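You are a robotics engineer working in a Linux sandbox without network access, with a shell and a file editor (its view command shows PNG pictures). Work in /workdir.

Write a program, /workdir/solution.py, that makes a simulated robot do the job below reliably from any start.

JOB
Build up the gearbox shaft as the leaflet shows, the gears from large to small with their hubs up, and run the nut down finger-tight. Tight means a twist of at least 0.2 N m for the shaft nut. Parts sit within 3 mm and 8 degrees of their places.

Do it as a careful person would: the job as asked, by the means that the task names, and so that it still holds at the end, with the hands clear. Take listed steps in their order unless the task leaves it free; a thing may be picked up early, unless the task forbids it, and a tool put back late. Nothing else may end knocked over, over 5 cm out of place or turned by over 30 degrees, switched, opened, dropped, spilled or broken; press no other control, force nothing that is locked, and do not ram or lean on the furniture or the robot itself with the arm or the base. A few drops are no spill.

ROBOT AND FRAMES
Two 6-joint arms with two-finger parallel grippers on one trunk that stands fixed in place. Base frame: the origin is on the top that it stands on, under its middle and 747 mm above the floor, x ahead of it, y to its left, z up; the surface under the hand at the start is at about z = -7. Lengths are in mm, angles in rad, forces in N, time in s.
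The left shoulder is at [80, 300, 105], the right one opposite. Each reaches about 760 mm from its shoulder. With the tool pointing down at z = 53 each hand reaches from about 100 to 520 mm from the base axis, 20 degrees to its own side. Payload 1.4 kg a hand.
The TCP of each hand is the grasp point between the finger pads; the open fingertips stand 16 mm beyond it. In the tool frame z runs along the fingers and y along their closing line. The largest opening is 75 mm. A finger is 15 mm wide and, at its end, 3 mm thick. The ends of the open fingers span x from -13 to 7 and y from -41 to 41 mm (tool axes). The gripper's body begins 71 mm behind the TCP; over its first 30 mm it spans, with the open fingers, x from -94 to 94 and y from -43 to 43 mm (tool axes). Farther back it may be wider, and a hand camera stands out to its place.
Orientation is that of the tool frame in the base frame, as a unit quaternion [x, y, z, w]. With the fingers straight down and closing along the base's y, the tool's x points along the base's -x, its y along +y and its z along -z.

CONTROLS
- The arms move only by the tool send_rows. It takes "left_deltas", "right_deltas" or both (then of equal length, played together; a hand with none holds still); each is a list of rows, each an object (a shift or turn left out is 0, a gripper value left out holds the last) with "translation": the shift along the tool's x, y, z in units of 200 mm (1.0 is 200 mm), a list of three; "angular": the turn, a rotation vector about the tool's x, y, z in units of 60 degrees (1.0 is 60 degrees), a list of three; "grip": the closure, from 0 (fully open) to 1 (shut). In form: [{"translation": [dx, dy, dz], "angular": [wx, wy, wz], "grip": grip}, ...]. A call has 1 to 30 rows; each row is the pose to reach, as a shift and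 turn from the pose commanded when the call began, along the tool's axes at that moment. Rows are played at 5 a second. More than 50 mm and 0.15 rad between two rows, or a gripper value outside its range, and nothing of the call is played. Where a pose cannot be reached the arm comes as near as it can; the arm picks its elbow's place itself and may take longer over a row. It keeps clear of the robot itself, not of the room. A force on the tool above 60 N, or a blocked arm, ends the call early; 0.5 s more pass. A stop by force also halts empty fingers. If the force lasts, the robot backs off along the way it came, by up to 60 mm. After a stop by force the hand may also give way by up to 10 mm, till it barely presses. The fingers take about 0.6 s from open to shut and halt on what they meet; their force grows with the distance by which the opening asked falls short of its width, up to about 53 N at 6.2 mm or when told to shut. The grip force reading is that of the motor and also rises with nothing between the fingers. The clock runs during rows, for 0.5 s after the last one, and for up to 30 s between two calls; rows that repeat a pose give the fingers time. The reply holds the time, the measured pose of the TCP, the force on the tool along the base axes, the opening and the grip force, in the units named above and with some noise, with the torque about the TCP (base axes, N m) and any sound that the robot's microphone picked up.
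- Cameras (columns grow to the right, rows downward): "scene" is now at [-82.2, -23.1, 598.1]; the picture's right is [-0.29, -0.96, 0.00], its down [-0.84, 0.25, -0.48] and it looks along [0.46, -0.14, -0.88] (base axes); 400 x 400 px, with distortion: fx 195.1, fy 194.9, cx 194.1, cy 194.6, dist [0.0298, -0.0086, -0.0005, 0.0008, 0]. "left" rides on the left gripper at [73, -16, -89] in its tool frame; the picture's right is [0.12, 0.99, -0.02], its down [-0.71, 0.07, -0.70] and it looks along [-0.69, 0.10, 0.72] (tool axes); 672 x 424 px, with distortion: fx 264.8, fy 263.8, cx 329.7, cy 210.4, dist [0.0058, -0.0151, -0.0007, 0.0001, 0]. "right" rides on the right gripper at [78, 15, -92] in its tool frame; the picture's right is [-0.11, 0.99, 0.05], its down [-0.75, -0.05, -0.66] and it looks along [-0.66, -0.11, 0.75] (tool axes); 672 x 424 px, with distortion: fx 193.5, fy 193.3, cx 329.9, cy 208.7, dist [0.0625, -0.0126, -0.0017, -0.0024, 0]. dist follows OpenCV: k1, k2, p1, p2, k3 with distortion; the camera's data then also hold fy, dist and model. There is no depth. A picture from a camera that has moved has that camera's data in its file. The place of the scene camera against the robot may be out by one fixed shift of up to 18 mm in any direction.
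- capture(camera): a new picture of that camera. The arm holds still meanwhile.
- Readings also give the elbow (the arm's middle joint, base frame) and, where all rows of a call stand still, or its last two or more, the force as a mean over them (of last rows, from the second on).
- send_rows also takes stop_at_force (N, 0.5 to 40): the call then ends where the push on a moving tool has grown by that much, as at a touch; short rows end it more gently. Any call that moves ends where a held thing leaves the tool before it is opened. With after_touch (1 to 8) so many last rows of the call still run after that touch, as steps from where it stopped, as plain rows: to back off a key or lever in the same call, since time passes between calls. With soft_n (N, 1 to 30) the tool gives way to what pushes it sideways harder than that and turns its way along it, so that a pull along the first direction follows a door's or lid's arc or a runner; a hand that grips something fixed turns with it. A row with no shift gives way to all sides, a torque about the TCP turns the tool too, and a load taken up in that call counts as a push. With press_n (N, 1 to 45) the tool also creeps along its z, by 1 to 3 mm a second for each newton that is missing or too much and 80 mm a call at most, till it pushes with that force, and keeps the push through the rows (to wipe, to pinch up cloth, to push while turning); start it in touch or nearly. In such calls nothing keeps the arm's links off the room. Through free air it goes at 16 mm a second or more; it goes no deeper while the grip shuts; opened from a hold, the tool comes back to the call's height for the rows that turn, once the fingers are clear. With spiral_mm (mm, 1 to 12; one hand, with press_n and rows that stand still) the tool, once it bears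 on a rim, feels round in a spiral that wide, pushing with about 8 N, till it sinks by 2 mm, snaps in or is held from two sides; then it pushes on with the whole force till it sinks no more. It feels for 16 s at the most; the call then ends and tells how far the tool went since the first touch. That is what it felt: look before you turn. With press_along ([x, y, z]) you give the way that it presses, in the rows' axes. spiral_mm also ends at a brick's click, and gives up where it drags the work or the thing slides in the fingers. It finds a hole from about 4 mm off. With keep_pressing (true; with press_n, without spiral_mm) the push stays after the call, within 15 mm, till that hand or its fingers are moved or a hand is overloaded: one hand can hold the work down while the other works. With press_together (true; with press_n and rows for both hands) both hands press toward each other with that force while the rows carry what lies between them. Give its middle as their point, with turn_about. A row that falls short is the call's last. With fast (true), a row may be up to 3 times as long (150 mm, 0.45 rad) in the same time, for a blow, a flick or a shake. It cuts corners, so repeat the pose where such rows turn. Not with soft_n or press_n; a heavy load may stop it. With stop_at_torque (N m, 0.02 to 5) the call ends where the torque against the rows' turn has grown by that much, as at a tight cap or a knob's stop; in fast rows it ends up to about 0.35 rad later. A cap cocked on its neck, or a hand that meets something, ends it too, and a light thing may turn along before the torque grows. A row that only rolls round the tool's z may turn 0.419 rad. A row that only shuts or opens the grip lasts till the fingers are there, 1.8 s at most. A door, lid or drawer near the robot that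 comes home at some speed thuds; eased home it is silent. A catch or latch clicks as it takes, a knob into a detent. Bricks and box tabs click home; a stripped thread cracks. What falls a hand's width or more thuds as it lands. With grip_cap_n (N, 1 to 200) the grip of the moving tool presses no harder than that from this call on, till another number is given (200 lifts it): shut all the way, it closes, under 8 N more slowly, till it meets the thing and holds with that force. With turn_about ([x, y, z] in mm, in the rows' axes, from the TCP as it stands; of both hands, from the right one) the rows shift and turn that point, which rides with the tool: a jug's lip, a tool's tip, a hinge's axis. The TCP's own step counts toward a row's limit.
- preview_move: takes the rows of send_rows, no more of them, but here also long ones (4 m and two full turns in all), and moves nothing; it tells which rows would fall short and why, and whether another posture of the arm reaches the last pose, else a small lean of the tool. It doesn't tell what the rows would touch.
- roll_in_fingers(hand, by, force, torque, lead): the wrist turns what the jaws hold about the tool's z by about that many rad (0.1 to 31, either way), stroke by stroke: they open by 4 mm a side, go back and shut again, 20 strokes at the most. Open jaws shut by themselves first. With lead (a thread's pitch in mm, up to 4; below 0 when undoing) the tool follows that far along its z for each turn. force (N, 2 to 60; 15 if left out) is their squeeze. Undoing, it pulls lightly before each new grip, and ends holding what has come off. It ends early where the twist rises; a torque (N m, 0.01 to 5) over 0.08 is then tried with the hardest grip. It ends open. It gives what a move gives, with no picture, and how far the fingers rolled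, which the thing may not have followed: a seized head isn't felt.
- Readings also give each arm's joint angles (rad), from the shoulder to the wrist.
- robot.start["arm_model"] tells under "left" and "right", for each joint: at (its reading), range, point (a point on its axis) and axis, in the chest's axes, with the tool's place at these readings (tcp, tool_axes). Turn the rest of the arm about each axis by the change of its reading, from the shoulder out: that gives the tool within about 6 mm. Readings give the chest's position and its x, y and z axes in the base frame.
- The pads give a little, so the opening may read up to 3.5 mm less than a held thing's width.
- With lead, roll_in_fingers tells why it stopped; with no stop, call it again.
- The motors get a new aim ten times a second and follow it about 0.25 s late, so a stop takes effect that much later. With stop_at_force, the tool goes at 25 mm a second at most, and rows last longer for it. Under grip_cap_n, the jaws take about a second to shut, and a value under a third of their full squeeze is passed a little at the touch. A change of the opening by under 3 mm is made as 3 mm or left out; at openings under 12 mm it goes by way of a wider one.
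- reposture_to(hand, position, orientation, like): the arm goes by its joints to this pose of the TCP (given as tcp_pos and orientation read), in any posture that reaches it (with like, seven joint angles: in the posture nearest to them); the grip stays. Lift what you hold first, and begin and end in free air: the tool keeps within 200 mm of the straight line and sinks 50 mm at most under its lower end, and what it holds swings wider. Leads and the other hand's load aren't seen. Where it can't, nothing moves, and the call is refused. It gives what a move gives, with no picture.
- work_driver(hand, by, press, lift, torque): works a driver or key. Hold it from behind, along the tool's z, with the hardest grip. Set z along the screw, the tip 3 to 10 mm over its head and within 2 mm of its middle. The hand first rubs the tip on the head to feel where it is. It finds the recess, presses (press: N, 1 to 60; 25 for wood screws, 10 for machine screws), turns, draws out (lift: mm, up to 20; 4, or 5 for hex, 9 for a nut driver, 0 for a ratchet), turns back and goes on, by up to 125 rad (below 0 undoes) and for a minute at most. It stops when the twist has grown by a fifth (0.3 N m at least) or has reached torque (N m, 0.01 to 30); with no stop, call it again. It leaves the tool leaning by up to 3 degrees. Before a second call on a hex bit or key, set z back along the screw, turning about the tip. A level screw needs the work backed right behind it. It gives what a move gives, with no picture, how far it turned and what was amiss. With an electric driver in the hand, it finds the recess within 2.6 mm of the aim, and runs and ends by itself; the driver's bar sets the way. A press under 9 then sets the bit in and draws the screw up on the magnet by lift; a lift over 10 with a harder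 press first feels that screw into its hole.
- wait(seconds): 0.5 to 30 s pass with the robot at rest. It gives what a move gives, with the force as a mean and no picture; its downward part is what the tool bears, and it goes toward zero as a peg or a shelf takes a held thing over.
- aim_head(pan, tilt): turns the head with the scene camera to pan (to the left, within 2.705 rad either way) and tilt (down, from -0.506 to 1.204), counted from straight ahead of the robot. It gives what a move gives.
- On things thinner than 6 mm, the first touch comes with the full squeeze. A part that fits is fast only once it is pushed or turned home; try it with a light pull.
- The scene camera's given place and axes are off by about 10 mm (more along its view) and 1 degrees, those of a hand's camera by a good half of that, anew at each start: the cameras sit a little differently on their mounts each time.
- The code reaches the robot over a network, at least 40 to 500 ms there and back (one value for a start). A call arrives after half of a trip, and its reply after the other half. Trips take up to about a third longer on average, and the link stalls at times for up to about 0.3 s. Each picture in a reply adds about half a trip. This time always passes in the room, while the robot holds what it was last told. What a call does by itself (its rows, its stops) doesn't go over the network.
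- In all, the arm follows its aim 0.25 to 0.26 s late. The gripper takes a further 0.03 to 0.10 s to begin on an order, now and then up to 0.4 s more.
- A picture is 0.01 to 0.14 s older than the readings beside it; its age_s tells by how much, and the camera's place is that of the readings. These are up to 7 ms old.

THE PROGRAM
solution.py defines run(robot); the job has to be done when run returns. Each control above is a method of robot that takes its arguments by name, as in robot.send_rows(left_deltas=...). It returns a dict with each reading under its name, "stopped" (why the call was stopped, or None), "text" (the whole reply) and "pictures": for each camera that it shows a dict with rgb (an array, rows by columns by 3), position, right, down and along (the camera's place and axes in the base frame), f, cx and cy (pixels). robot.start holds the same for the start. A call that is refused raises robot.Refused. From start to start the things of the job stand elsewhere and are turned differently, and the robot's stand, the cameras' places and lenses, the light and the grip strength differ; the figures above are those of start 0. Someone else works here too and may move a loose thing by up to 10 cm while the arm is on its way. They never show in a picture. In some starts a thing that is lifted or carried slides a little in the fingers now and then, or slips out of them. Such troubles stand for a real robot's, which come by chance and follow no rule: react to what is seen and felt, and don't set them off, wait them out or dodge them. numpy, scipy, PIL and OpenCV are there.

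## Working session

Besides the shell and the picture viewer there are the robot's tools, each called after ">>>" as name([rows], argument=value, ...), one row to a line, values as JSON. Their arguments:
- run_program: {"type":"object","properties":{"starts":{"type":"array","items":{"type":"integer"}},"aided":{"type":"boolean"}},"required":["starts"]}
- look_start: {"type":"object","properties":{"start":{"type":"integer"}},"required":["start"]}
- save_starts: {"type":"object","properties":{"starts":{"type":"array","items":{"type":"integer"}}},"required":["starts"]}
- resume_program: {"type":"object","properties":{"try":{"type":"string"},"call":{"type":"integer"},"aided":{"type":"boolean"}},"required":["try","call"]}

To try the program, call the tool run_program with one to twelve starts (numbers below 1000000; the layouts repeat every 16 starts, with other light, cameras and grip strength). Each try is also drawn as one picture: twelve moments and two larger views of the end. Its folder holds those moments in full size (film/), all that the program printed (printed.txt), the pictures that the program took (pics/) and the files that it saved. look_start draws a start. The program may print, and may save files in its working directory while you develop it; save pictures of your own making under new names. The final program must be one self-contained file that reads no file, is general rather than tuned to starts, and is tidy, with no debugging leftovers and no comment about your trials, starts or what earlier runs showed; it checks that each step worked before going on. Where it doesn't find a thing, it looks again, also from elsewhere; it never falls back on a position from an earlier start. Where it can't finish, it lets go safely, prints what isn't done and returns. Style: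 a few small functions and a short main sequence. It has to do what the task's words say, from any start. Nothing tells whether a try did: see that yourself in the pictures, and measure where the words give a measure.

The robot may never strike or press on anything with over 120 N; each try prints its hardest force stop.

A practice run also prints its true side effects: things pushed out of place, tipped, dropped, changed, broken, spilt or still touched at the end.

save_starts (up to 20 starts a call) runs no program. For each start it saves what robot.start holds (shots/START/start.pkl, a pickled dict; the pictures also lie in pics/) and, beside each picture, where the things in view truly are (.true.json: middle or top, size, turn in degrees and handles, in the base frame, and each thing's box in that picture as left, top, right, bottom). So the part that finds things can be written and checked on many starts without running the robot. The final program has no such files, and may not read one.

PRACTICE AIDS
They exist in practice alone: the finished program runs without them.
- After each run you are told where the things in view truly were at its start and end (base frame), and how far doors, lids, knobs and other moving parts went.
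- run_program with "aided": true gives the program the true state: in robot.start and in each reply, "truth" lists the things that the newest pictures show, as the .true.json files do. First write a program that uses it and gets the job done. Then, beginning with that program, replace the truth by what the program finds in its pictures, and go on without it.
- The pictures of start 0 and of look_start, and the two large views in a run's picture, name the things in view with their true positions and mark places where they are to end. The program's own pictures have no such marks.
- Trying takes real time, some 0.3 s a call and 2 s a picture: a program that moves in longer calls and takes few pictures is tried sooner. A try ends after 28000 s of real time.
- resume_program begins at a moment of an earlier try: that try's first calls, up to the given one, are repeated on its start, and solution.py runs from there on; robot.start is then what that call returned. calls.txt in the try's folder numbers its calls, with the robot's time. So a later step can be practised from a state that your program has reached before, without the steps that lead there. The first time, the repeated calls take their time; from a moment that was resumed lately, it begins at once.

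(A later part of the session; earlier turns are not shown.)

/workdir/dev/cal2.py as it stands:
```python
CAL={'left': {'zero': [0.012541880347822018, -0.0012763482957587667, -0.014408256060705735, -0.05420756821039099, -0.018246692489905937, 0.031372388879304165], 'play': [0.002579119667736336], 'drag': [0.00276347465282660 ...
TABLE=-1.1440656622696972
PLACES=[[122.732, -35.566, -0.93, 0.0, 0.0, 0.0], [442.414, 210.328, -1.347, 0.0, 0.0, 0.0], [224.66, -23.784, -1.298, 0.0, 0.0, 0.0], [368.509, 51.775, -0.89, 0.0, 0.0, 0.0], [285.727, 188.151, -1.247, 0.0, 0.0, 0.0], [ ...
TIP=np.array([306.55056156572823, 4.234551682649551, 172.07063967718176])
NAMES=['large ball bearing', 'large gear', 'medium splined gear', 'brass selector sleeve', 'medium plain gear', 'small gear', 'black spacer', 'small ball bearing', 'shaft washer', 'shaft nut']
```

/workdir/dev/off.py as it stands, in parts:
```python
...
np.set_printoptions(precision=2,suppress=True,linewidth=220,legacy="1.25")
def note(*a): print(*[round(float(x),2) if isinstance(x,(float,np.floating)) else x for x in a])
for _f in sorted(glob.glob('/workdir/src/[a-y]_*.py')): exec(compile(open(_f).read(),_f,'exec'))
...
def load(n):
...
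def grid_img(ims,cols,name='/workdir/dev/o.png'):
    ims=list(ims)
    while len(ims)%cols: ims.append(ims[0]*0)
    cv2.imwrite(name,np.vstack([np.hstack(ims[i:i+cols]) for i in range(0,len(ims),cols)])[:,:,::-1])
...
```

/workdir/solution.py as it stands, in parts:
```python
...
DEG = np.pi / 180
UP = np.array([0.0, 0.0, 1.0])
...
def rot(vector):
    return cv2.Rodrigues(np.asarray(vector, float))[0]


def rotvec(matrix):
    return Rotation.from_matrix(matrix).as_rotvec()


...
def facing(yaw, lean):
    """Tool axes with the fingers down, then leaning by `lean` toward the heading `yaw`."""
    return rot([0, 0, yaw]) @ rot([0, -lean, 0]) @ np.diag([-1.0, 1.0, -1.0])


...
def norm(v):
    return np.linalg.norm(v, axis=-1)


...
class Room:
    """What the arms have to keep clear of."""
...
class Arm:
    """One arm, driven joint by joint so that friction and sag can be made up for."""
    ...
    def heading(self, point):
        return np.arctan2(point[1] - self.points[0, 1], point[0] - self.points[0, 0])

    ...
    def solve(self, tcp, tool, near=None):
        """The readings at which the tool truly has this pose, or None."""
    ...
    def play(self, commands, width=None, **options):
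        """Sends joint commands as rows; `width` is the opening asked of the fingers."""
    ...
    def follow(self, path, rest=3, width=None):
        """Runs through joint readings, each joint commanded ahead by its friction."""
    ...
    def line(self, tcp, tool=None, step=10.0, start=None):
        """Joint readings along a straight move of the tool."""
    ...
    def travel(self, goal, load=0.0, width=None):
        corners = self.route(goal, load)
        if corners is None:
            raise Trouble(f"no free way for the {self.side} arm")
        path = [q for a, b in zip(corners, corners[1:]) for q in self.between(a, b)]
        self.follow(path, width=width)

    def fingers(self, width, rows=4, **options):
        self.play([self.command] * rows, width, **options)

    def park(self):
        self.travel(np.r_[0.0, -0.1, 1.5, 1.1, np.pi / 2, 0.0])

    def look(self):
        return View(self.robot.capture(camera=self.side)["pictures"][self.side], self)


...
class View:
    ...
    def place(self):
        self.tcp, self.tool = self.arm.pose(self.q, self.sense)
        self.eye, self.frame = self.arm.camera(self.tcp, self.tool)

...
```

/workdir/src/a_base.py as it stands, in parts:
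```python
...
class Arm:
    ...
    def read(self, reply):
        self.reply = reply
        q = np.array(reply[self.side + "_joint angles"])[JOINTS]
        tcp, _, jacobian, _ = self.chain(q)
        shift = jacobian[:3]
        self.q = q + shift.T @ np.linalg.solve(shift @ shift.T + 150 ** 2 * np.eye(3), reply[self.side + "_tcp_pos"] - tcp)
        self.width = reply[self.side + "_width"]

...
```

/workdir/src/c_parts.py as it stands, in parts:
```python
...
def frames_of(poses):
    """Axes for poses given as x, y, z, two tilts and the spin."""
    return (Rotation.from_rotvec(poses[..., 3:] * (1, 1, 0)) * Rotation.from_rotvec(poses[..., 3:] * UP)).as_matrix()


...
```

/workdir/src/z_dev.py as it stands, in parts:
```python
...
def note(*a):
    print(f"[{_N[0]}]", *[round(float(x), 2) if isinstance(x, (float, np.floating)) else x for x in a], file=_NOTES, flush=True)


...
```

```bash
cd /workdir && ls runs/010_start2 runs/010_start2/film start0/pics; head -c 1500 runs/010_start2/notes.txt; python3 -c "
import pickle
D=pickle.load(open('runs/010_start2/log.pkl','rb'))
for i in (3,20):
    print(D['log'][i])
"
```

```text
runs/010_start2:
calls.txt
film
film.png
log.pkl
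notes.txt
pics
printed.txt
solution.py

runs/010_start2/film:
00_0s.png
01_27s.png
02_50s.png
03_73s.png
04_101s.png
05_124s.png
06_161s.png
07_211s.png
08_263s.png
09_332s.png
10_393s.png
11_478s.png

start0/pics:
000_left.json
000_left.png
000_right.json
000_right.png
000_scene.json
000_scene.png
[2] [(323.62778, -100.208435, 45, 175), (308.95178, 7.3364325, 45, 175)]
[93] calib 3640 1.66 -0.21
[93] calib 4272 1.26 0.21
[93] calib 4728 0.8 0.09
[93] calib 4631 0.75 0.15
[93] left zero[ 0.66  0.15 -1.35 -2.45 -1.11  1.73] play[ 0.18  0.   -0.01  0.06  0.15  0.09] flex[0.04 0.25] foot[-2.2   1.57 -2.14] lean[ 0.36 -0.43] eye[ 3.84  1.27 -3.09] squint[ 0.24 -0.03 -0.15]
[93] right zero[-0.79 -0.08  0.49 -0.59  0.86  3.26] play[ 0.18 -0.    0.    0.16  0.14  0.04] flex[0.06 0.23] foot[ 2.2  -1.57  1.77] lean[ 0.07 -0.78] eye[ 0.73  1.85 -3.14] squint[-0.38  0.19  0.04]
[96] fingers left 0 41
[98] fingers left 37.5 42
[100] fingers left 75 43
[105] fingers right 0 44
[107] fingers right 37.5 45
[109] fingers right 75 46
[120] large gear [432.0, 218.0, 8.0] [86.0, 86.0, 19.0] -47.0 [47, 48, 49, 50]
[124] brass selector sleeve [361.0, 57.0, 6.0] [42.0, 42.0, 15.0] -5.0 [51, 52]
[133] medium plain gear [206.0, 206.0, 8.0] [63.0, 63.0, 19.0] -69.0 [53, 54, 55, 56]
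[142] shaft nut [223.0, 59.0, 3.0] [18.0, 21.0, 10.0] 158.0 [57, 58, 59, 60]
[151] shaft [61, 62, 63, 64]
[154] top left -1 45 65
[156] top left -0.5 20 66
[158] top left -0.5 45 67
[160] top left 0 20 68
[162] top left 0 45 69
[164] top left 0.5 20 70
[166] top left 0.5 45 71
[168] top left 1 45 72
[177] large ball bearing [117.0, -35.0, 5.0] [44.0, 44.0, 13.0] -84.0 [73, 74, 75, 76]
[185] medium splined gear [219.0, -21.0, 8.0] [74.0, 74.0, 19.0] -143.0 [77, 78, 79, 80]
[185] small gear [408.0, -137.0, 8.0] [52.0, ('send_rows', {}, {'stopped': None, 'text': "clock: 6.2\nleft_tcp_pos: [391.8, 299.9, 252.8]\nleft_orientation: [0.001, 0.948, 0.0, 0.318]\nleft_contact_force: [2.6, -0.4, 3.6]\nleft_mean force: [2.73, -0.78, 4.0]\nleft_ft_torque: [-0.07, 0.07, -0.02]\nleft_width: 0.0\nleft_gripper_force: 38.3\nleft_joint angles: [0.0, -0.106, 0.0, 1.494, 1.107, 1.571, -0.002]\nleft_elbow: [52.0, 300.1, 368.0]\nright_tcp_pos: [397.8, -293.5, 121.2]\nright_orientation: [-0.002, 1.0, 0.009, -0.01]\nright_contact_force: [-0.5, 0.9, 0.3]\nright_mean force: [0.26, 0.0, 0.0]\nright_ft_torque: [0.01, -0.01, -0.02]\nright_width: 74.9\nright_gripper_force: 0.2\nright_joint angles: [0.01, 0.45, 0.0, 1.29, 1.421, 1.553, 0.005]\nright_elbow: [195.2, -299.0, 343.2]\nleft joints allow a turn about the tool's z of: [2.094, -2.094]\nchest position: [0.1, -0.1, 104.9]\nchest axes: [[1.0, 0.0, 0.0], [0.0, 1.0, 0.0], [0.0, 0.0, 1.0]]\nhead pan, tilt: [-0.063, 1.117]", 'clock': 6.2, 'left_tcp_pos': [391.8, 299.9, 252.8], 'left_orientation': [0.001, 0.948, 0.0, 0.318], 'left_contact_force': [2.6, -0.4, 3.6], 'left_mean force': [2.73, -0.78, 4.0], 'left_ft_torque': [-0.07, 0.07, -0.02], 'left_width': 0.0, 'left_gripper_force': 38.3, 'left_joint angles': [0.0, -0.106, 0.0, 1.494, 1.107, 1.571, -0.002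], 'left_elbow': [52.0, 300.1, 368.0], 'right_tcp_pos': [397.8, -293.5, 121.2], 'right_orientation': [-0.002, 1.0, 0.009, -0.01], 'right_contact_force': [-0.5, 0.9, 0.3], 'right_mean force': [0.26, 0.0, 0.0], 'right_ft_torque': [0.01, -0.01, -0.02], 'right_width': 74.9, 'right_gripper_force': 0.2, 'right_joint angles': [0.01, 0.45, 0.0, 1.29, 1.421, 1.553, 0.005], 'right_elbow': [195.2, -299.0, 343.2], "left joints allow a turn about the tool's z of": [2.094, -2.094], 'chest position': [0.1, -0.1, 104.9], 'chest axes': [[1.0, 0.0, 0.0], [0.0, 1.0, 0.0], [0.0, 0.0, 1.0]], 'head pan, tilt': [-0.063, 1.117], 'truth': [{'name': 'large ball bearing', 'centre': [117.0, -35.0, 5.0], 'size': [44.0, 44.0, 13.0], 'yaw': -84.0, 'tilt': 0, 'foot_top_z': [-2.0, 11.0]}, {'name': 'large gear', 'centre': [432.0, 218.0, 8.0], 'size': [86.0, 86.0, 19.0], 'yaw': -47.0, 'tilt': 0, 'foot_top_z': [-2.0, 17.0]}, {'name': 'medium splined gear', 'centre': [219.0, -21.0, 8.0], 'size': [74.0, 74.0, 19.0], 'yaw': -143.0, 'tilt': 0, 'foot_top_z': [-2.0, 17.0]}, {'name': 'brass selector sleeve', 'centre': [361.0, 57.0, 6.0], 'size': [42.0, 42.0, 15.0], 'yaw': -5.0, 'tilt': 0, 'foot_top_z': [-2.0, 13.0]}, {'name': 'medium plain gear', 'centre': [276.0, 192.0, 8.0], 'size': [63.0, 63.0, 19.0], 'yaw': -69.0, 'tilt': 0, 'foot_top_z': [-2.0, 17.0]}, {'name': 'small gear', 'centre': [408.0, -137.0, 8.0], 'size': [52.0, 52.0, 19.0], 'yaw': 125.0, 'tilt': 0, 'foot_top_z': [-2.0, 17.0]}, {'name': 'black spacer', 'centre': [214.0, -206.0, 5.0], 'size': [27.0, 27.0, 13.0], 'yaw': 64.0, 'tilt': 0, 'foot_top_z': [-2.0, 11.0]}, {'name': 'small ball bearing', 'centre': [371.0, -285.0, 4.0], 'size': [40.0, 40.0, 11.0], 'yaw': 76.0, 'tilt': 0, 'foot_top_z': [-2.0, 9.0]}, {'name': 'shaft washer', 'centre': [275.0, -96.0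, 18.0], 'size': [26.0, 26.0, 4.0], 'yaw': -90.0, 'tilt': 0, 'foot_top_z': [16.0, 20.0]}, {'name': 'shaft nut', 'centre': [223.0, 59.0, 3.0], 'size': [18.0, 21.0, 10.0], 'yaw': 158.0, 'tilt': 0, 'foot_top_z': [-2.0, 9.0]}, {'name': 'toothed steel plate', 'centre': [410.0, 423.0, 18.0], 'size': [102.0, 102.0, 2.0], 'yaw': -74.0, 'tilt': 0, 'foot_top_z': [17.0, 19.0]}, {'name': 'toothed steel plate', 'centre': [293.0, 422.0, 18.0], 'size': [102.0, 102.0, 2.0], 'yaw': -90.0, 'tilt': 0, 'foot_top_z': [17.0, 19.0]}, {'name': 'clutch spring', 'centre': [408.0, 530.0, 24.0], 'size': [16.0, 16.0, 21.0], 'yaw': -83.0, 'tilt': 0, 'foot_top_z': [13.0, 34.0]}, {'name': 'knurled spring nut', 'centre': [307.0, 533.0, 19.0], 'size': [18.0, 18.0, 11.0], 'yaw': -104.0, 'tilt': 0, 'foot_top_z': [13.0, 25.0]}, {'name': 'clutch spring', 'centre': [362.0, 560.0, 24.0], 'size': [16.0, 16.0, 21.0], 'yaw': -93.0, 'tilt': 0, 'foot_top_z': [13.0, 34.0]}, {'name': 'brass thrust button', 'centre': [459.0, 572.0, 12.0], 'size': [19.0, 19.0, 21.0], 'yaw': -90.0, 'tilt': 0, 'foot_top_z': [2.0, 23.0]}]})
('send_rows', {}, {'stopped': None, 'text': "clock: 37.6\nleft_tcp_pos: [401.9, 139.5, 102.2]\nleft_orientation: [-0.653, 0.755, -0.018, 0.054]\nleft_contact_force: [-4.7, 2.4, -1.3]\nleft_mean force: [-4.38, 2.4, -2.65]\nleft_ft_torque: [-0.04, -0.05, -0.07]\nleft_width: 0.0\nleft_gripper_force: 38.8\nleft_joint angles: [0.36, 0.288, 0.0, 1.58, 1.189, 1.649, 1.784]\nleft_elbow: [149.0, 265.9, 358.0]\nright_tcp_pos: [390.8, -300.6, 250.6]\nright_orientation: [0.001, 0.949, -0.002, 0.316]\nright_contact_force: [2.4, 0.3, 4.2]\nright_mean force: [2.72, 0.7, 3.48]\nright_ft_torque: [0.1, 0.05, 0.0]\nright_width: 0.0\nright_gripper_force: 38.2\nright_joint angles: [0.0, -0.11, 0.0, 1.504, 1.103, 1.576, 0.002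]\nright_elbow: [50.8, -300.0, 366.8]\nleft joints allow a turn about the tool's z of: [4.014, -0.175]\nchest position: [0.1, -0.1, 104.9]\nchest axes: [[1.0, 0.0, 0.0], [0.0, 1.0, 0.0], [0.0, 0.0, 1.0]]\nhead pan, tilt: [-0.063, 1.117]", 'clock': 37.6, 'left_tcp_pos': [401.9, 139.5, 102.2], 'left_orientation': [-0.653, 0.755, -0.018, 0.054], 'left_contact_force': [-4.7, 2.4, -1.3], 'left_mean force': [-4.38, 2.4, -2.65], 'left_ft_torque': [-0.04, -0.05, -0.07], 'left_width': 0.0, 'left_gripper_force': 38.8, 'left_joint angles': [0.36, 0.288, 0.0, 1.58, 1.189, 1.649, 1.784], 'left_elbow': [149.0, 265.9, 358.0], 'right_tcp_pos': [390.8, -300.6, 250.6], 'right_orientation': [0.001, 0.949, -0.002, 0.316], 'right_contact_force': [2.4, 0.3, 4.2], 'right_mean force': [2.72, 0.7, 3.48], 'right_ft_torque': [0.1, 0.05, 0.0], 'right_width': 0.0, 'right_gripper_force': 38.2, 'right_joint angles': [0.0, -0.11, 0.0, 1.504, 1.103, 1.576, 0.002], 'right_elbow': [50.8, -300.0, 366.8], "left joints allow a turn about the tool's z of": [4.014, -0.175], 'chest position': [0.1, -0.1, 104.9], 'chest axes': [[1.0, 0.0, 0.0], [0.0, 1.0, 0.0], [0.0, 0.0, 1.0]], 'head pan, tilt': [-0.063, 1.117], 'truth': [{'name': 'large ball bearing', 'centre': [117.0, -35.0, 5.0], 'size': [44.0, 44.0, 13.0], 'yaw': -84.0, 'tilt': 0, 'foot_top_z': [-2.0, 11.0]}, {'name': 'large gear', 'centre': [432.0, 218.0, 8.0], 'size': [86.0, 86.0, 19.0], 'yaw': -47.0, 'tilt': 0, 'foot_top_z': [-2.0, 17.0]}, {'name': 'medium splined gear', 'centre': [219.0, -21.0, 8.0], 'size': [74.0, 74.0, 19.0], 'yaw': -143.0, 'tilt': 0, 'foot_top_z': [-2.0, 17.0]}, {'name': 'brass selector sleeve', 'centre': [361.0, 57.0, 6.0], 'size': [42.0, 42.0, 15.0], 'yaw': -5.0, 'tilt': 0, 'foot_top_z': [-2.0, 13.0]}, {'name': 'medium plain gear',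 'centre': [276.0, 192.0, 8.0], 'size': [63.0, 63.0, 19.0], 'yaw': -69.0, 'tilt': 0, 'foot_top_z': [-2.0, 17.0]}, {'name': 'small gear', 'centre': [408.0, -137.0, 8.0], 'size': [52.0, 52.0, 19.0], 'yaw': 125.0, 'tilt': 0, 'foot_top_z': [-2.0, 17.0]}, {'name': 'black spacer', 'centre': [214.0, -206.0, 5.0], 'size': [27.0, 27.0, 13.0], 'yaw': 64.0, 'tilt': 0, 'foot_top_z': [-2.0, 11.0]}, {'name': 'small ball bearing', 'centre': [371.0, -285.0, 4.0], 'size': [40.0, 40.0, 11.0], 'yaw': 76.0, 'tilt': 0, 'foot_top_z': [-2.0, 9.0]}, {'name': 'shaft washer', 'centre': [275.0, -96.0, 18.0], 'size': [26.0, 26.0, 4.0], 'yaw': -90.0, 'tilt': 0, 'foot_top_z': [16.0, 20.0]}, {'name': 'shaft nut', 'centre': [223.0, 59.0, 3.0], 'size': [18.0, 21.0, 10.0], 'yaw': 158.0, 'tilt': 0, 'foot_top_z': [-2.0, 9.0]}, {'name': 'gear stack leaflet', 'centre': [632.0, 23.0, 125.0], 'size': [401.0, 184.0, 253.0], 'yaw': -89.0, 'tilt': 0, 'foot_top_z': [-2.0, 251.0]}, {'name': 'toothed steel plate', 'centre': [410.0, 423.0, 18.0], 'size': [102.0, 102.0, 2.0], 'yaw': -74.0, 'tilt': 0, 'foot_top_z': [17.0, 19.0]}, {'name': 'toothed steel plate', 'centre': [293.0, 422.0, 18.0], 'size': [102.0, 102.0, 2.0], 'yaw': -90.0, 'tilt': 0, 'foot_top_z': [17.0, 19.0]}, {'name': 'knurled spring nut', 'centre': [307.0, 533.0, 19.0], 'size': [18.0, 18.0, 11.0], 'yaw': -104.0, 'tilt': 0, 'foot_top_z': [13.0, 25.0]}]})
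```

View /workdir/start0/pics/000_scene.png

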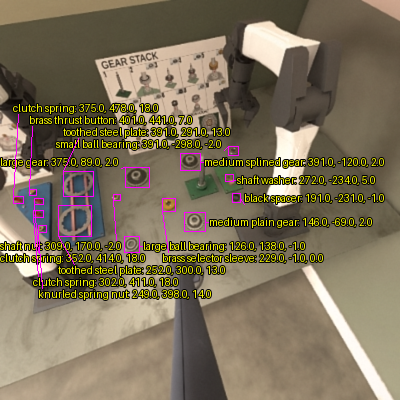

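```bash
cd /workdir && cat > dev/e5.py <<'EOF'
PINCH = np.array([-1.0, 0.0, 10.0])


def setup(robot):
    room = Room()
    room.table = TABLE
    arms = [Arm(robot, side, room) for side in ("left", "right")]
    for a in arms:
        a.errors = {k: np.array(v) for k, v in CAL[a.side].items()}
    room.posts.append((*TIP[:2], 15, TIP[2]))
    room.back = 510
    parts = kit()
    for p, pl, n in zip(parts, PLACES, NAMES):
        p.place, p.spin, p.true = np.array(pl[:3]), pl[5], n
    return room, arms, parts


def tr(robot, part):
    t = robot.truth.get(part.true)
    return (t['centre'], t['yaw'], t['tilt'])


def state(arm):
    return arm.pose()[0], np.array(arm.reply[arm.side + '_contact_force']), (arm.command - arm.q) / DEG, arm.width


def in_hand(arm, part, view, rel):
    frame = view.tool @ rel[1]
    tilt = np.cross(UP, frame[:, 2])
    spin = rotvec(rot(tilt).T @ frame)[2]
    guess = np.r_[view.tcp + view.tool @ rel[0], tilt[:2], spin]
    basis = np.eye(6)
    y = view.tool[:, 1]
    B = np.array([np.cross(y, UP), y, UP]).T
    basis[:3, :3] = B
    basis[3:, 3:] = B
    pose, c = fit(part, [view], guess, [2, 1, 2, 0.02, 0.05, 0], (4, 2, 0.8), basis)
    return (view.tool.T @ (pose[:3] - view.tcp), view.tool.T @ frames_of(pose)), pose, c


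def run(robot):
    room, (L, R), parts = setup(robot)
    for a in (L, R):
        a.park()
    lean = 20 * DEG
    for part, arm in zip(parts[:4], (R, L, R, L)):
        top = part.place + UP * (part.height - 5.5)
        tool = facing(arm.heading(top), lean)
        width = min(75, 2 * part.hub + 20)
        for _ in range(3):
            arm.travel(arm.solve(top + UP * 50 - tool @ PINCH, tool), width=width)
            v = arm.look()
            t = np.array(tr(robot, part)[0])
            if norm(t[:2] - top[:2]) > 25:
                note('moved', t)
                part.place[:2] = t[:2] + [7, -4]
                top = part.place + UP * (part.height - 5.5)
            else:
                break
        pose, c = fit(part, [v], np.r_[part.place, 0, 0, 0], [4, 4, 0, 0, 0, 0], (4, 2, 0.8))
        note(part.name, 'hover', v.k, pose[:3] - part.place, c)
        part.place = pose[:3]
        top = part.place + UP * (part.height - 5.5)
        arm.follow(arm.line(top - tool @ PINCH, tool, 5))
        note('down', arm.pose()[0] - top + tool @ PINCH, state(arm), arm.look().k)
        arm.fingers(0, 4)
        note('shut', state(arm), tr(robot, part))
        tcp, T = arm.pose()
        rel = (T.T @ (part.place - tcp) * [1, 0, 1], T.T)
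        arm.follow(arm.line(tcp + UP * 60, tool, 10))
        v = arm.look()
        rel2, pose, c = in_hand(arm, part, v, rel)
        note('lifted', v.k, state(arm), arm.sense, tr(robot, part), rel[0], rel2[0], pose[3:] / DEG, c)
        rel = rel2
        tool = facing(arm.heading(TIP), lean)
        goal = arm.solve(TIP + UP * 50 - tool @ rel[0], tool)
        arm.travel(goal, load=part.radius)
        note('above', (goal - arm.q) / DEG, arm.sense, state(arm))
        # dither to centre the joints and find the sag
        base = goal.copy()
        arm.play([base + 1.5 * DEG * (1 - k / 16) * np.sin(k * np.pi / 2 + 0.78) * 1.41 for k in range(17)] + [base] * 3)
        arm.sag = base - arm.q
        note('sag', arm.sag / DEG, state(arm))
        for h in (50, 30, 10):
            goal = TIP + UP * h - tool @ rel[0]
            arm.follow(arm.line(goal, tool, 3))
            v = arm.look()
            rel2, pose, c = in_hand(arm, part, v, rel)
            note('h', h, v.k, arm.pose()[0] - goal, rotvec(arm.pose()[1] @ tool.T) / DEG, state(arm), tr(robot, part), rel2[0], pose[3:] / DEG, c)
        for h in (-8, -16, -22, -28, -36, -45, -55, -62, -68, -74, -80, -86):
            goal = TIP + UP * h - tool @ rel[0]
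            arm.follow(arm.line(goal, tool, 2))
            miss = arm.pose()[0] - goal
            v = arm.look()
            note('h', h, v.k, miss, state(arm), tr(robot, part))
            if miss[2] > 7:
                break
        arm.fingers(2 * part.hub + 12, 6)
        note('let go', arm.look().k, tr(robot, part))
        arm.sag *= 0
        arm.follow(arm.line(TIP + UP * 40, tool, 8))
        note('out', arm.look().k, tr(robot, part))
        arm.park()
EOF
cat > dev/mk.sh <<'EOF'
#!/bin/bash
cd /workdir
{ for f in src/[a-y]_*.py "$@" src/z_dev.py; do cat $f; echo; echo; done; } > solution.py
python3 -m py_compile solution.py && wc -l solution.py
EOF
chmod +x dev/mk.sh; dev/mk.sh dev/cal2.py dev/e5.py
```

```text
780 solution.py
```

>>> run_program(starts=[2], aided=true)

```text
start 2: the program ran to its end; ended at 22 s after 11 calls; force stops 0; side effects: gs bearing is still touched; picture: runs/011_start2/film.png
truly, at the start (base frame, mm): large ball bearing middle [117.0, -35.0, 5.0], turned -84.0 degrees; large gear middle [432.0, 218.0, 8.0], turned -47.0 degrees; medium splined gear middle [219.0, -21.0, 8.0], turned -143.0 degrees; brass selector sleeve middle [361.0, 57.0, 6.0], turned -5.0 degrees; medium plain gear middle [276.0, 192.0, 8.0], turned -69.0 degrees; small gear middle [408.0, -137.0, 8.0], turned 125.0 degrees; black spacer middle [214.0, -206.0, 5.0], turned 64.0 degrees; small ball bearing middle [371.0, -285.0, 4.0], turned 76.0 degrees; shaft washer middle [275.0, -96.0, 18.0], turned -90.0 degrees; shaft nut middle [223.0, 59.0, 3.0], turned 158.0 degrees; toothed steel plate middle [410.0, 423.0, 18.0], turned -74.0 degrees; toothed steel plate middle [293.0, 422.0, 18.0], turned -90.0 degrees;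 clutch spring middle [408.0, 530.0, 24.0], turned -83.0 degrees; knurled spring nut middle [307.0, 533.0, 19.0], turned -104.0 degrees; clutch spring middle [362.0, 560.0, 24.0], turned -93.0 degrees; brass thrust button middle [459.0, 572.0, 12.0], turned -90.0 degrees
truly, at the end (base frame, mm): large ball bearing middle [115.0, -38.0, 59.0], turned -84.0 degrees; large gear middle [432.0, 218.0, 8.0], turned -47.0 degrees; medium splined gear middle [219.0, -21.0, 8.0], turned -143.0 degrees; brass selector sleeve middle [361.0, 57.0, 6.0], turned -5.0 degrees; medium plain gear middle [276.0, 192.0, 8.0], turned -69.0 degrees; small gear middle [408.0, -137.0, 8.0], turned 125.0 degrees; black spacer middle [214.0, -206.0, 5.0], turned 64.0 degrees; shaft washer middle [275.0, -96.0, 18.0], turned -90.0 degrees; shaft nut middle [223.0, 59.0, 3.0], turned 158.0 degrees; toothed steel plate middle [410.0, 423.0, 18.0], turned -74.0 degrees; toothed steel plate middle [293.0, 422.0, 18.0], turned -90.0 degrees; clutch spring middle [408.0, 530.0, 24.0], turned -83.0 degrees; knurled spring nut middle [307.0, 533.0, 19.0], turned -104.0 degrees; clutch spring middle [362.0, 560.0, 24.0], turned -93.0 degrees; brass thrust button middle [459.0, 572.0, 12.0], turned -90.0 degrees; clutch spring middle [393.0, 593.0, 24.0], turned -91.0 degrees
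CRASH lf.errors["zero"])
                                      ~~^~~~~~~~~~~~~~~~~~~~~
TypeError: unsupported operand type(s) for +: 'NoneType' and 'float'
```

```bash
cd /workdir && sed -i 's/^def note(\*a):$/def _flat(a):\n    for x in a:\n        if isinstance(x, tuple):\n            yield "("\n            yield from _flat(x)\n            yield ")"\n        else:\n            yield x\n\n\ndef note(*a):\n    a = list(_flat(a))/' src/z_dev.py && cat runs/011_start2/notes.txt; cat > dev/t.py <<'EOF'
exec(open('/workdir/dev/off.py').read())
room,arms,views,log=load(11)
R=arms['right']
for r in (250,300,350,400,450,500):
    out=[]
    for z in (100,170,190,210,230,250):
        ok=[l for l in range(-10,50,1) if R.solve(np.array([60+r*.7,-300+r*.714,z]),facing(np.arctan2(.714,.7),l*DEG)) is not None]
        out.append(min(ok) if ok else None)
    print(r,out)
print(R.limits, R.points)
grid_img([v.rgb for v in views],2)
EOF
python3 dev/t.py
```

```text
[6] large bearing hover 0 [0.19 0.05 0.  ] 0.49
[8] down [-0.64 -1.17  0.44] (array([121.28, -40.93,  15.96]), array([-0.4, -1.9,  6.9]), array([ 0.31,  0.63,  1.11, -1.39, -0.69, -0.8 ]), 64.0) 1
[9] shut (array([121.39, -40.7 ,  16.04]), array([1.5, 0.5, 3.3]), array([ 0.29,  0.71,  1.04, -1.25, -0.68, -0.63]), 43.5) ([117.0, -35.0, 5.0], -84.0, 0)
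[11] lifted 2 (array([119.83, -44.36,  70.63]), array([-0.6, -0.2, -4.5]), array([-0.13, -1.1 , -1.54,  0.67, -0.55, -0.52]), 43.5) [-1. -1. -1.  1. -1. -1.] ([115.0, -38.0, 59.0], -84.0, 1) [ 0.62 -0.   17.8 ] [ 0.05  0.14 17.93] [-0.15  0.19  0.19] 0.53
[11] Traceback (most recent call last):
  File "solution.py", line 769, in run
    _run(Spy(robot))
    ~~~~^^^^^^^^^^^^
  File "solution.py", line 685, in run
    arm.travel(goal, load=part.radius)
    ~~~~~~~~~~^^^^^^^^^^^^^^^^^^^^^^^^
  File "solution.py", line 274, in travel
    corners = self.route(goal, load)
  File "solution.py", line 255, in route
    least = min(12.0, self.gap(self.q, load=load) - 1, self.gap(goal, load=load) - 1)
                                                       ~~~~~~~~^^^^^^^^^^^^^^^^^
  File "solution.py", line 184, in gap
    points, radii, places = self.balls(q, load)
                            ~~~~~~~~~~^^^^^^^^^
  File "solution.py", line 172, in balls
    tcp, tool, _, places = self.chain(q + self.errors["zero"])
                                      ~~^~~~~~~~~~~~~~~~~~~~~
TypeError: unsupported operand type(s) for +: 'NoneType' and 'float'

[11] cpu 0.52 views 3
250 [-10, 1, 6, 11, 15, 20]
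300 [-10, 3, 7, 11, 16, 20]
350 [-6, 6, 10, 14, 18, 22]
400 [0, 11, 14, 18, 21, 25]
450 [7, 17, 20, 24, 27, 30]
500 [17, 26, 29, 32, 35, 39]
[[-2.58  3.02]
 [-1.54  2.06]
 [ 0.03  3.05]
 [-1.54  1.54]
 [ 0.03  3.11]
 [-2.06  2.06]] [[  60.  -300.    64.1]
 [  80.  -299.8  105. ]
 [ 195.  -298.7  342.7]
 [ 446.6 -296.4  360.3]
 [ 484.6 -296.1  285.5]
 [ 444.3 -295.9  251.1]]
```

View /workdir/dev/o.png

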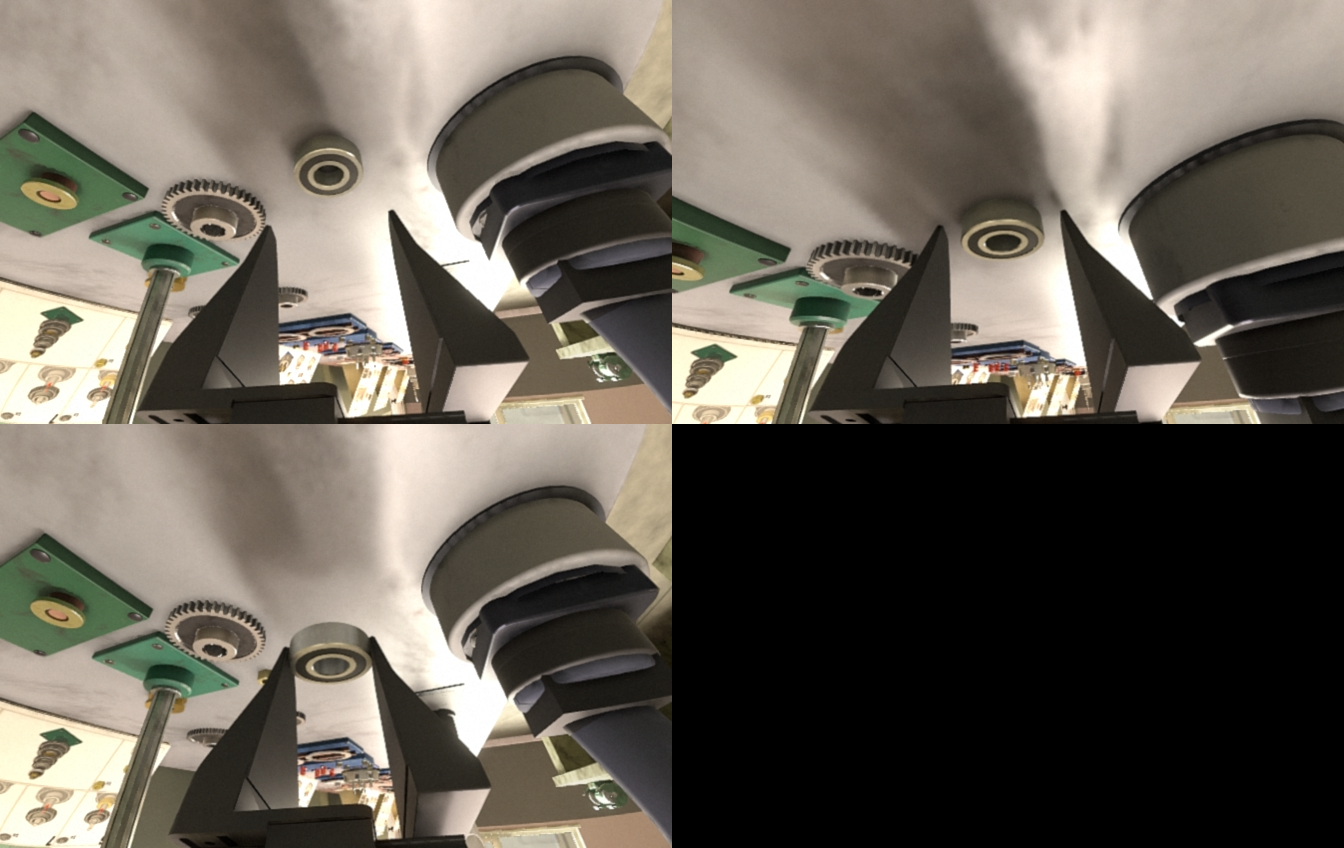

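```bash
cd /workdir && sed -i 's/lean = 20 \* DEG/lean = 24 * DEG/; s/TIP + UP \* 50 - tool/TIP + UP * 28 - tool/; s/for h in (50, 30, 10)/for h in (28, 10)/; s/TIP + UP \* 40, tool, 8/TIP + UP * 45, tool, 8/' dev/e5.py && dev/mk.sh dev/cal2.py dev/e5.py
```

```text
791 solution.py
```

>>> run_program(starts=[2], aided=true)

```text
start 2: the program ran to its end; ended at 237 s after 146 calls; force stops 0; side effects: none; picture: runs/012_start2/film.png
truly, at the start (base frame, mm): large ball bearing middle [117.0, -35.0, 5.0], turned -84.0 degrees; large gear middle [432.0, 218.0, 8.0], turned -47.0 degrees; medium splined gear middle [219.0, -21.0, 8.0], turned -143.0 degrees; brass selector sleeve middle [361.0, 57.0, 6.0], turned -5.0 degrees; medium plain gear middle [276.0, 192.0, 8.0], turned -69.0 degrees; small gear middle [408.0, -137.0, 8.0], turned 125.0 degrees; black spacer middle [214.0, -206.0, 5.0], turned 64.0 degrees; small ball bearing middle [371.0, -285.0, 4.0], turned 76.0 degrees; shaft washer middle [275.0, -96.0, 18.0], turned -90.0 degrees; shaft nut middle [223.0, 59.0, 3.0], turned 158.0 degrees; toothed steel plate middle [410.0, 423.0, 18.0], turned -74.0 degrees; toothed steel plate middle [293.0, 422.0, 18.0], turned -90.0 degrees; clutch spring middle [408.0, 530.0, 24.0], turned -83.0 degrees; knurled spring nut middle [307.0, 533.0, 19.0], turned -104.0 degrees; clutch spring middle [362.0, 560.0, 24.0], turned -93.0 degrees; brass thrust button middle [459.0, 572.0, 12.0], turned -90.0 degrees
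truly, at the end (base frame, mm): large gear middle [299.0, 9.0, 49.0], turned -93.0 degrees; medium splined gear middle [299.0, 8.0, 68.0], turned -151.0 degrees; brass selector sleeve middle [370.0, 69.0, 6.0], turned -5.0 degrees; medium plain gear middle [276.0, 192.0, 8.0], turned -69.0 degrees; small gear middle [408.0, -137.0, 8.0], turned 125.0 degrees; black spacer middle [214.0, -206.0, 5.0], turned 64.0 degrees; small ball bearing middle [371.0, -285.0, 4.0], turned 76.0 degrees; shaft washer middle [275.0, -96.0, 18.0], turned -90.0 degrees; shaft nut middle [223.0, 59.0, 3.0], turned 158.0 degrees; toothed steel plate middle [410.0, 423.0, 18.0], turned -74.0 degrees; toothed steel plate middle [293.0, 422.0, 18.0], turned -90.0 degrees; clutch spring middle [408.0, 530.0, 24.0], turned -83.0 degrees; knurled spring nut middle [307.0, 533.0, 19.0], turned -104.0 degrees; clutch spring middle [362.0, 560.0, 24.0], turned -93.0 degrees; brass thrust button middle [459.0, 572.0, 12.0], turned -90.0 degrees; clutch spring middle [393.0, 593.0, 24.0], turned -91.0 degrees
```

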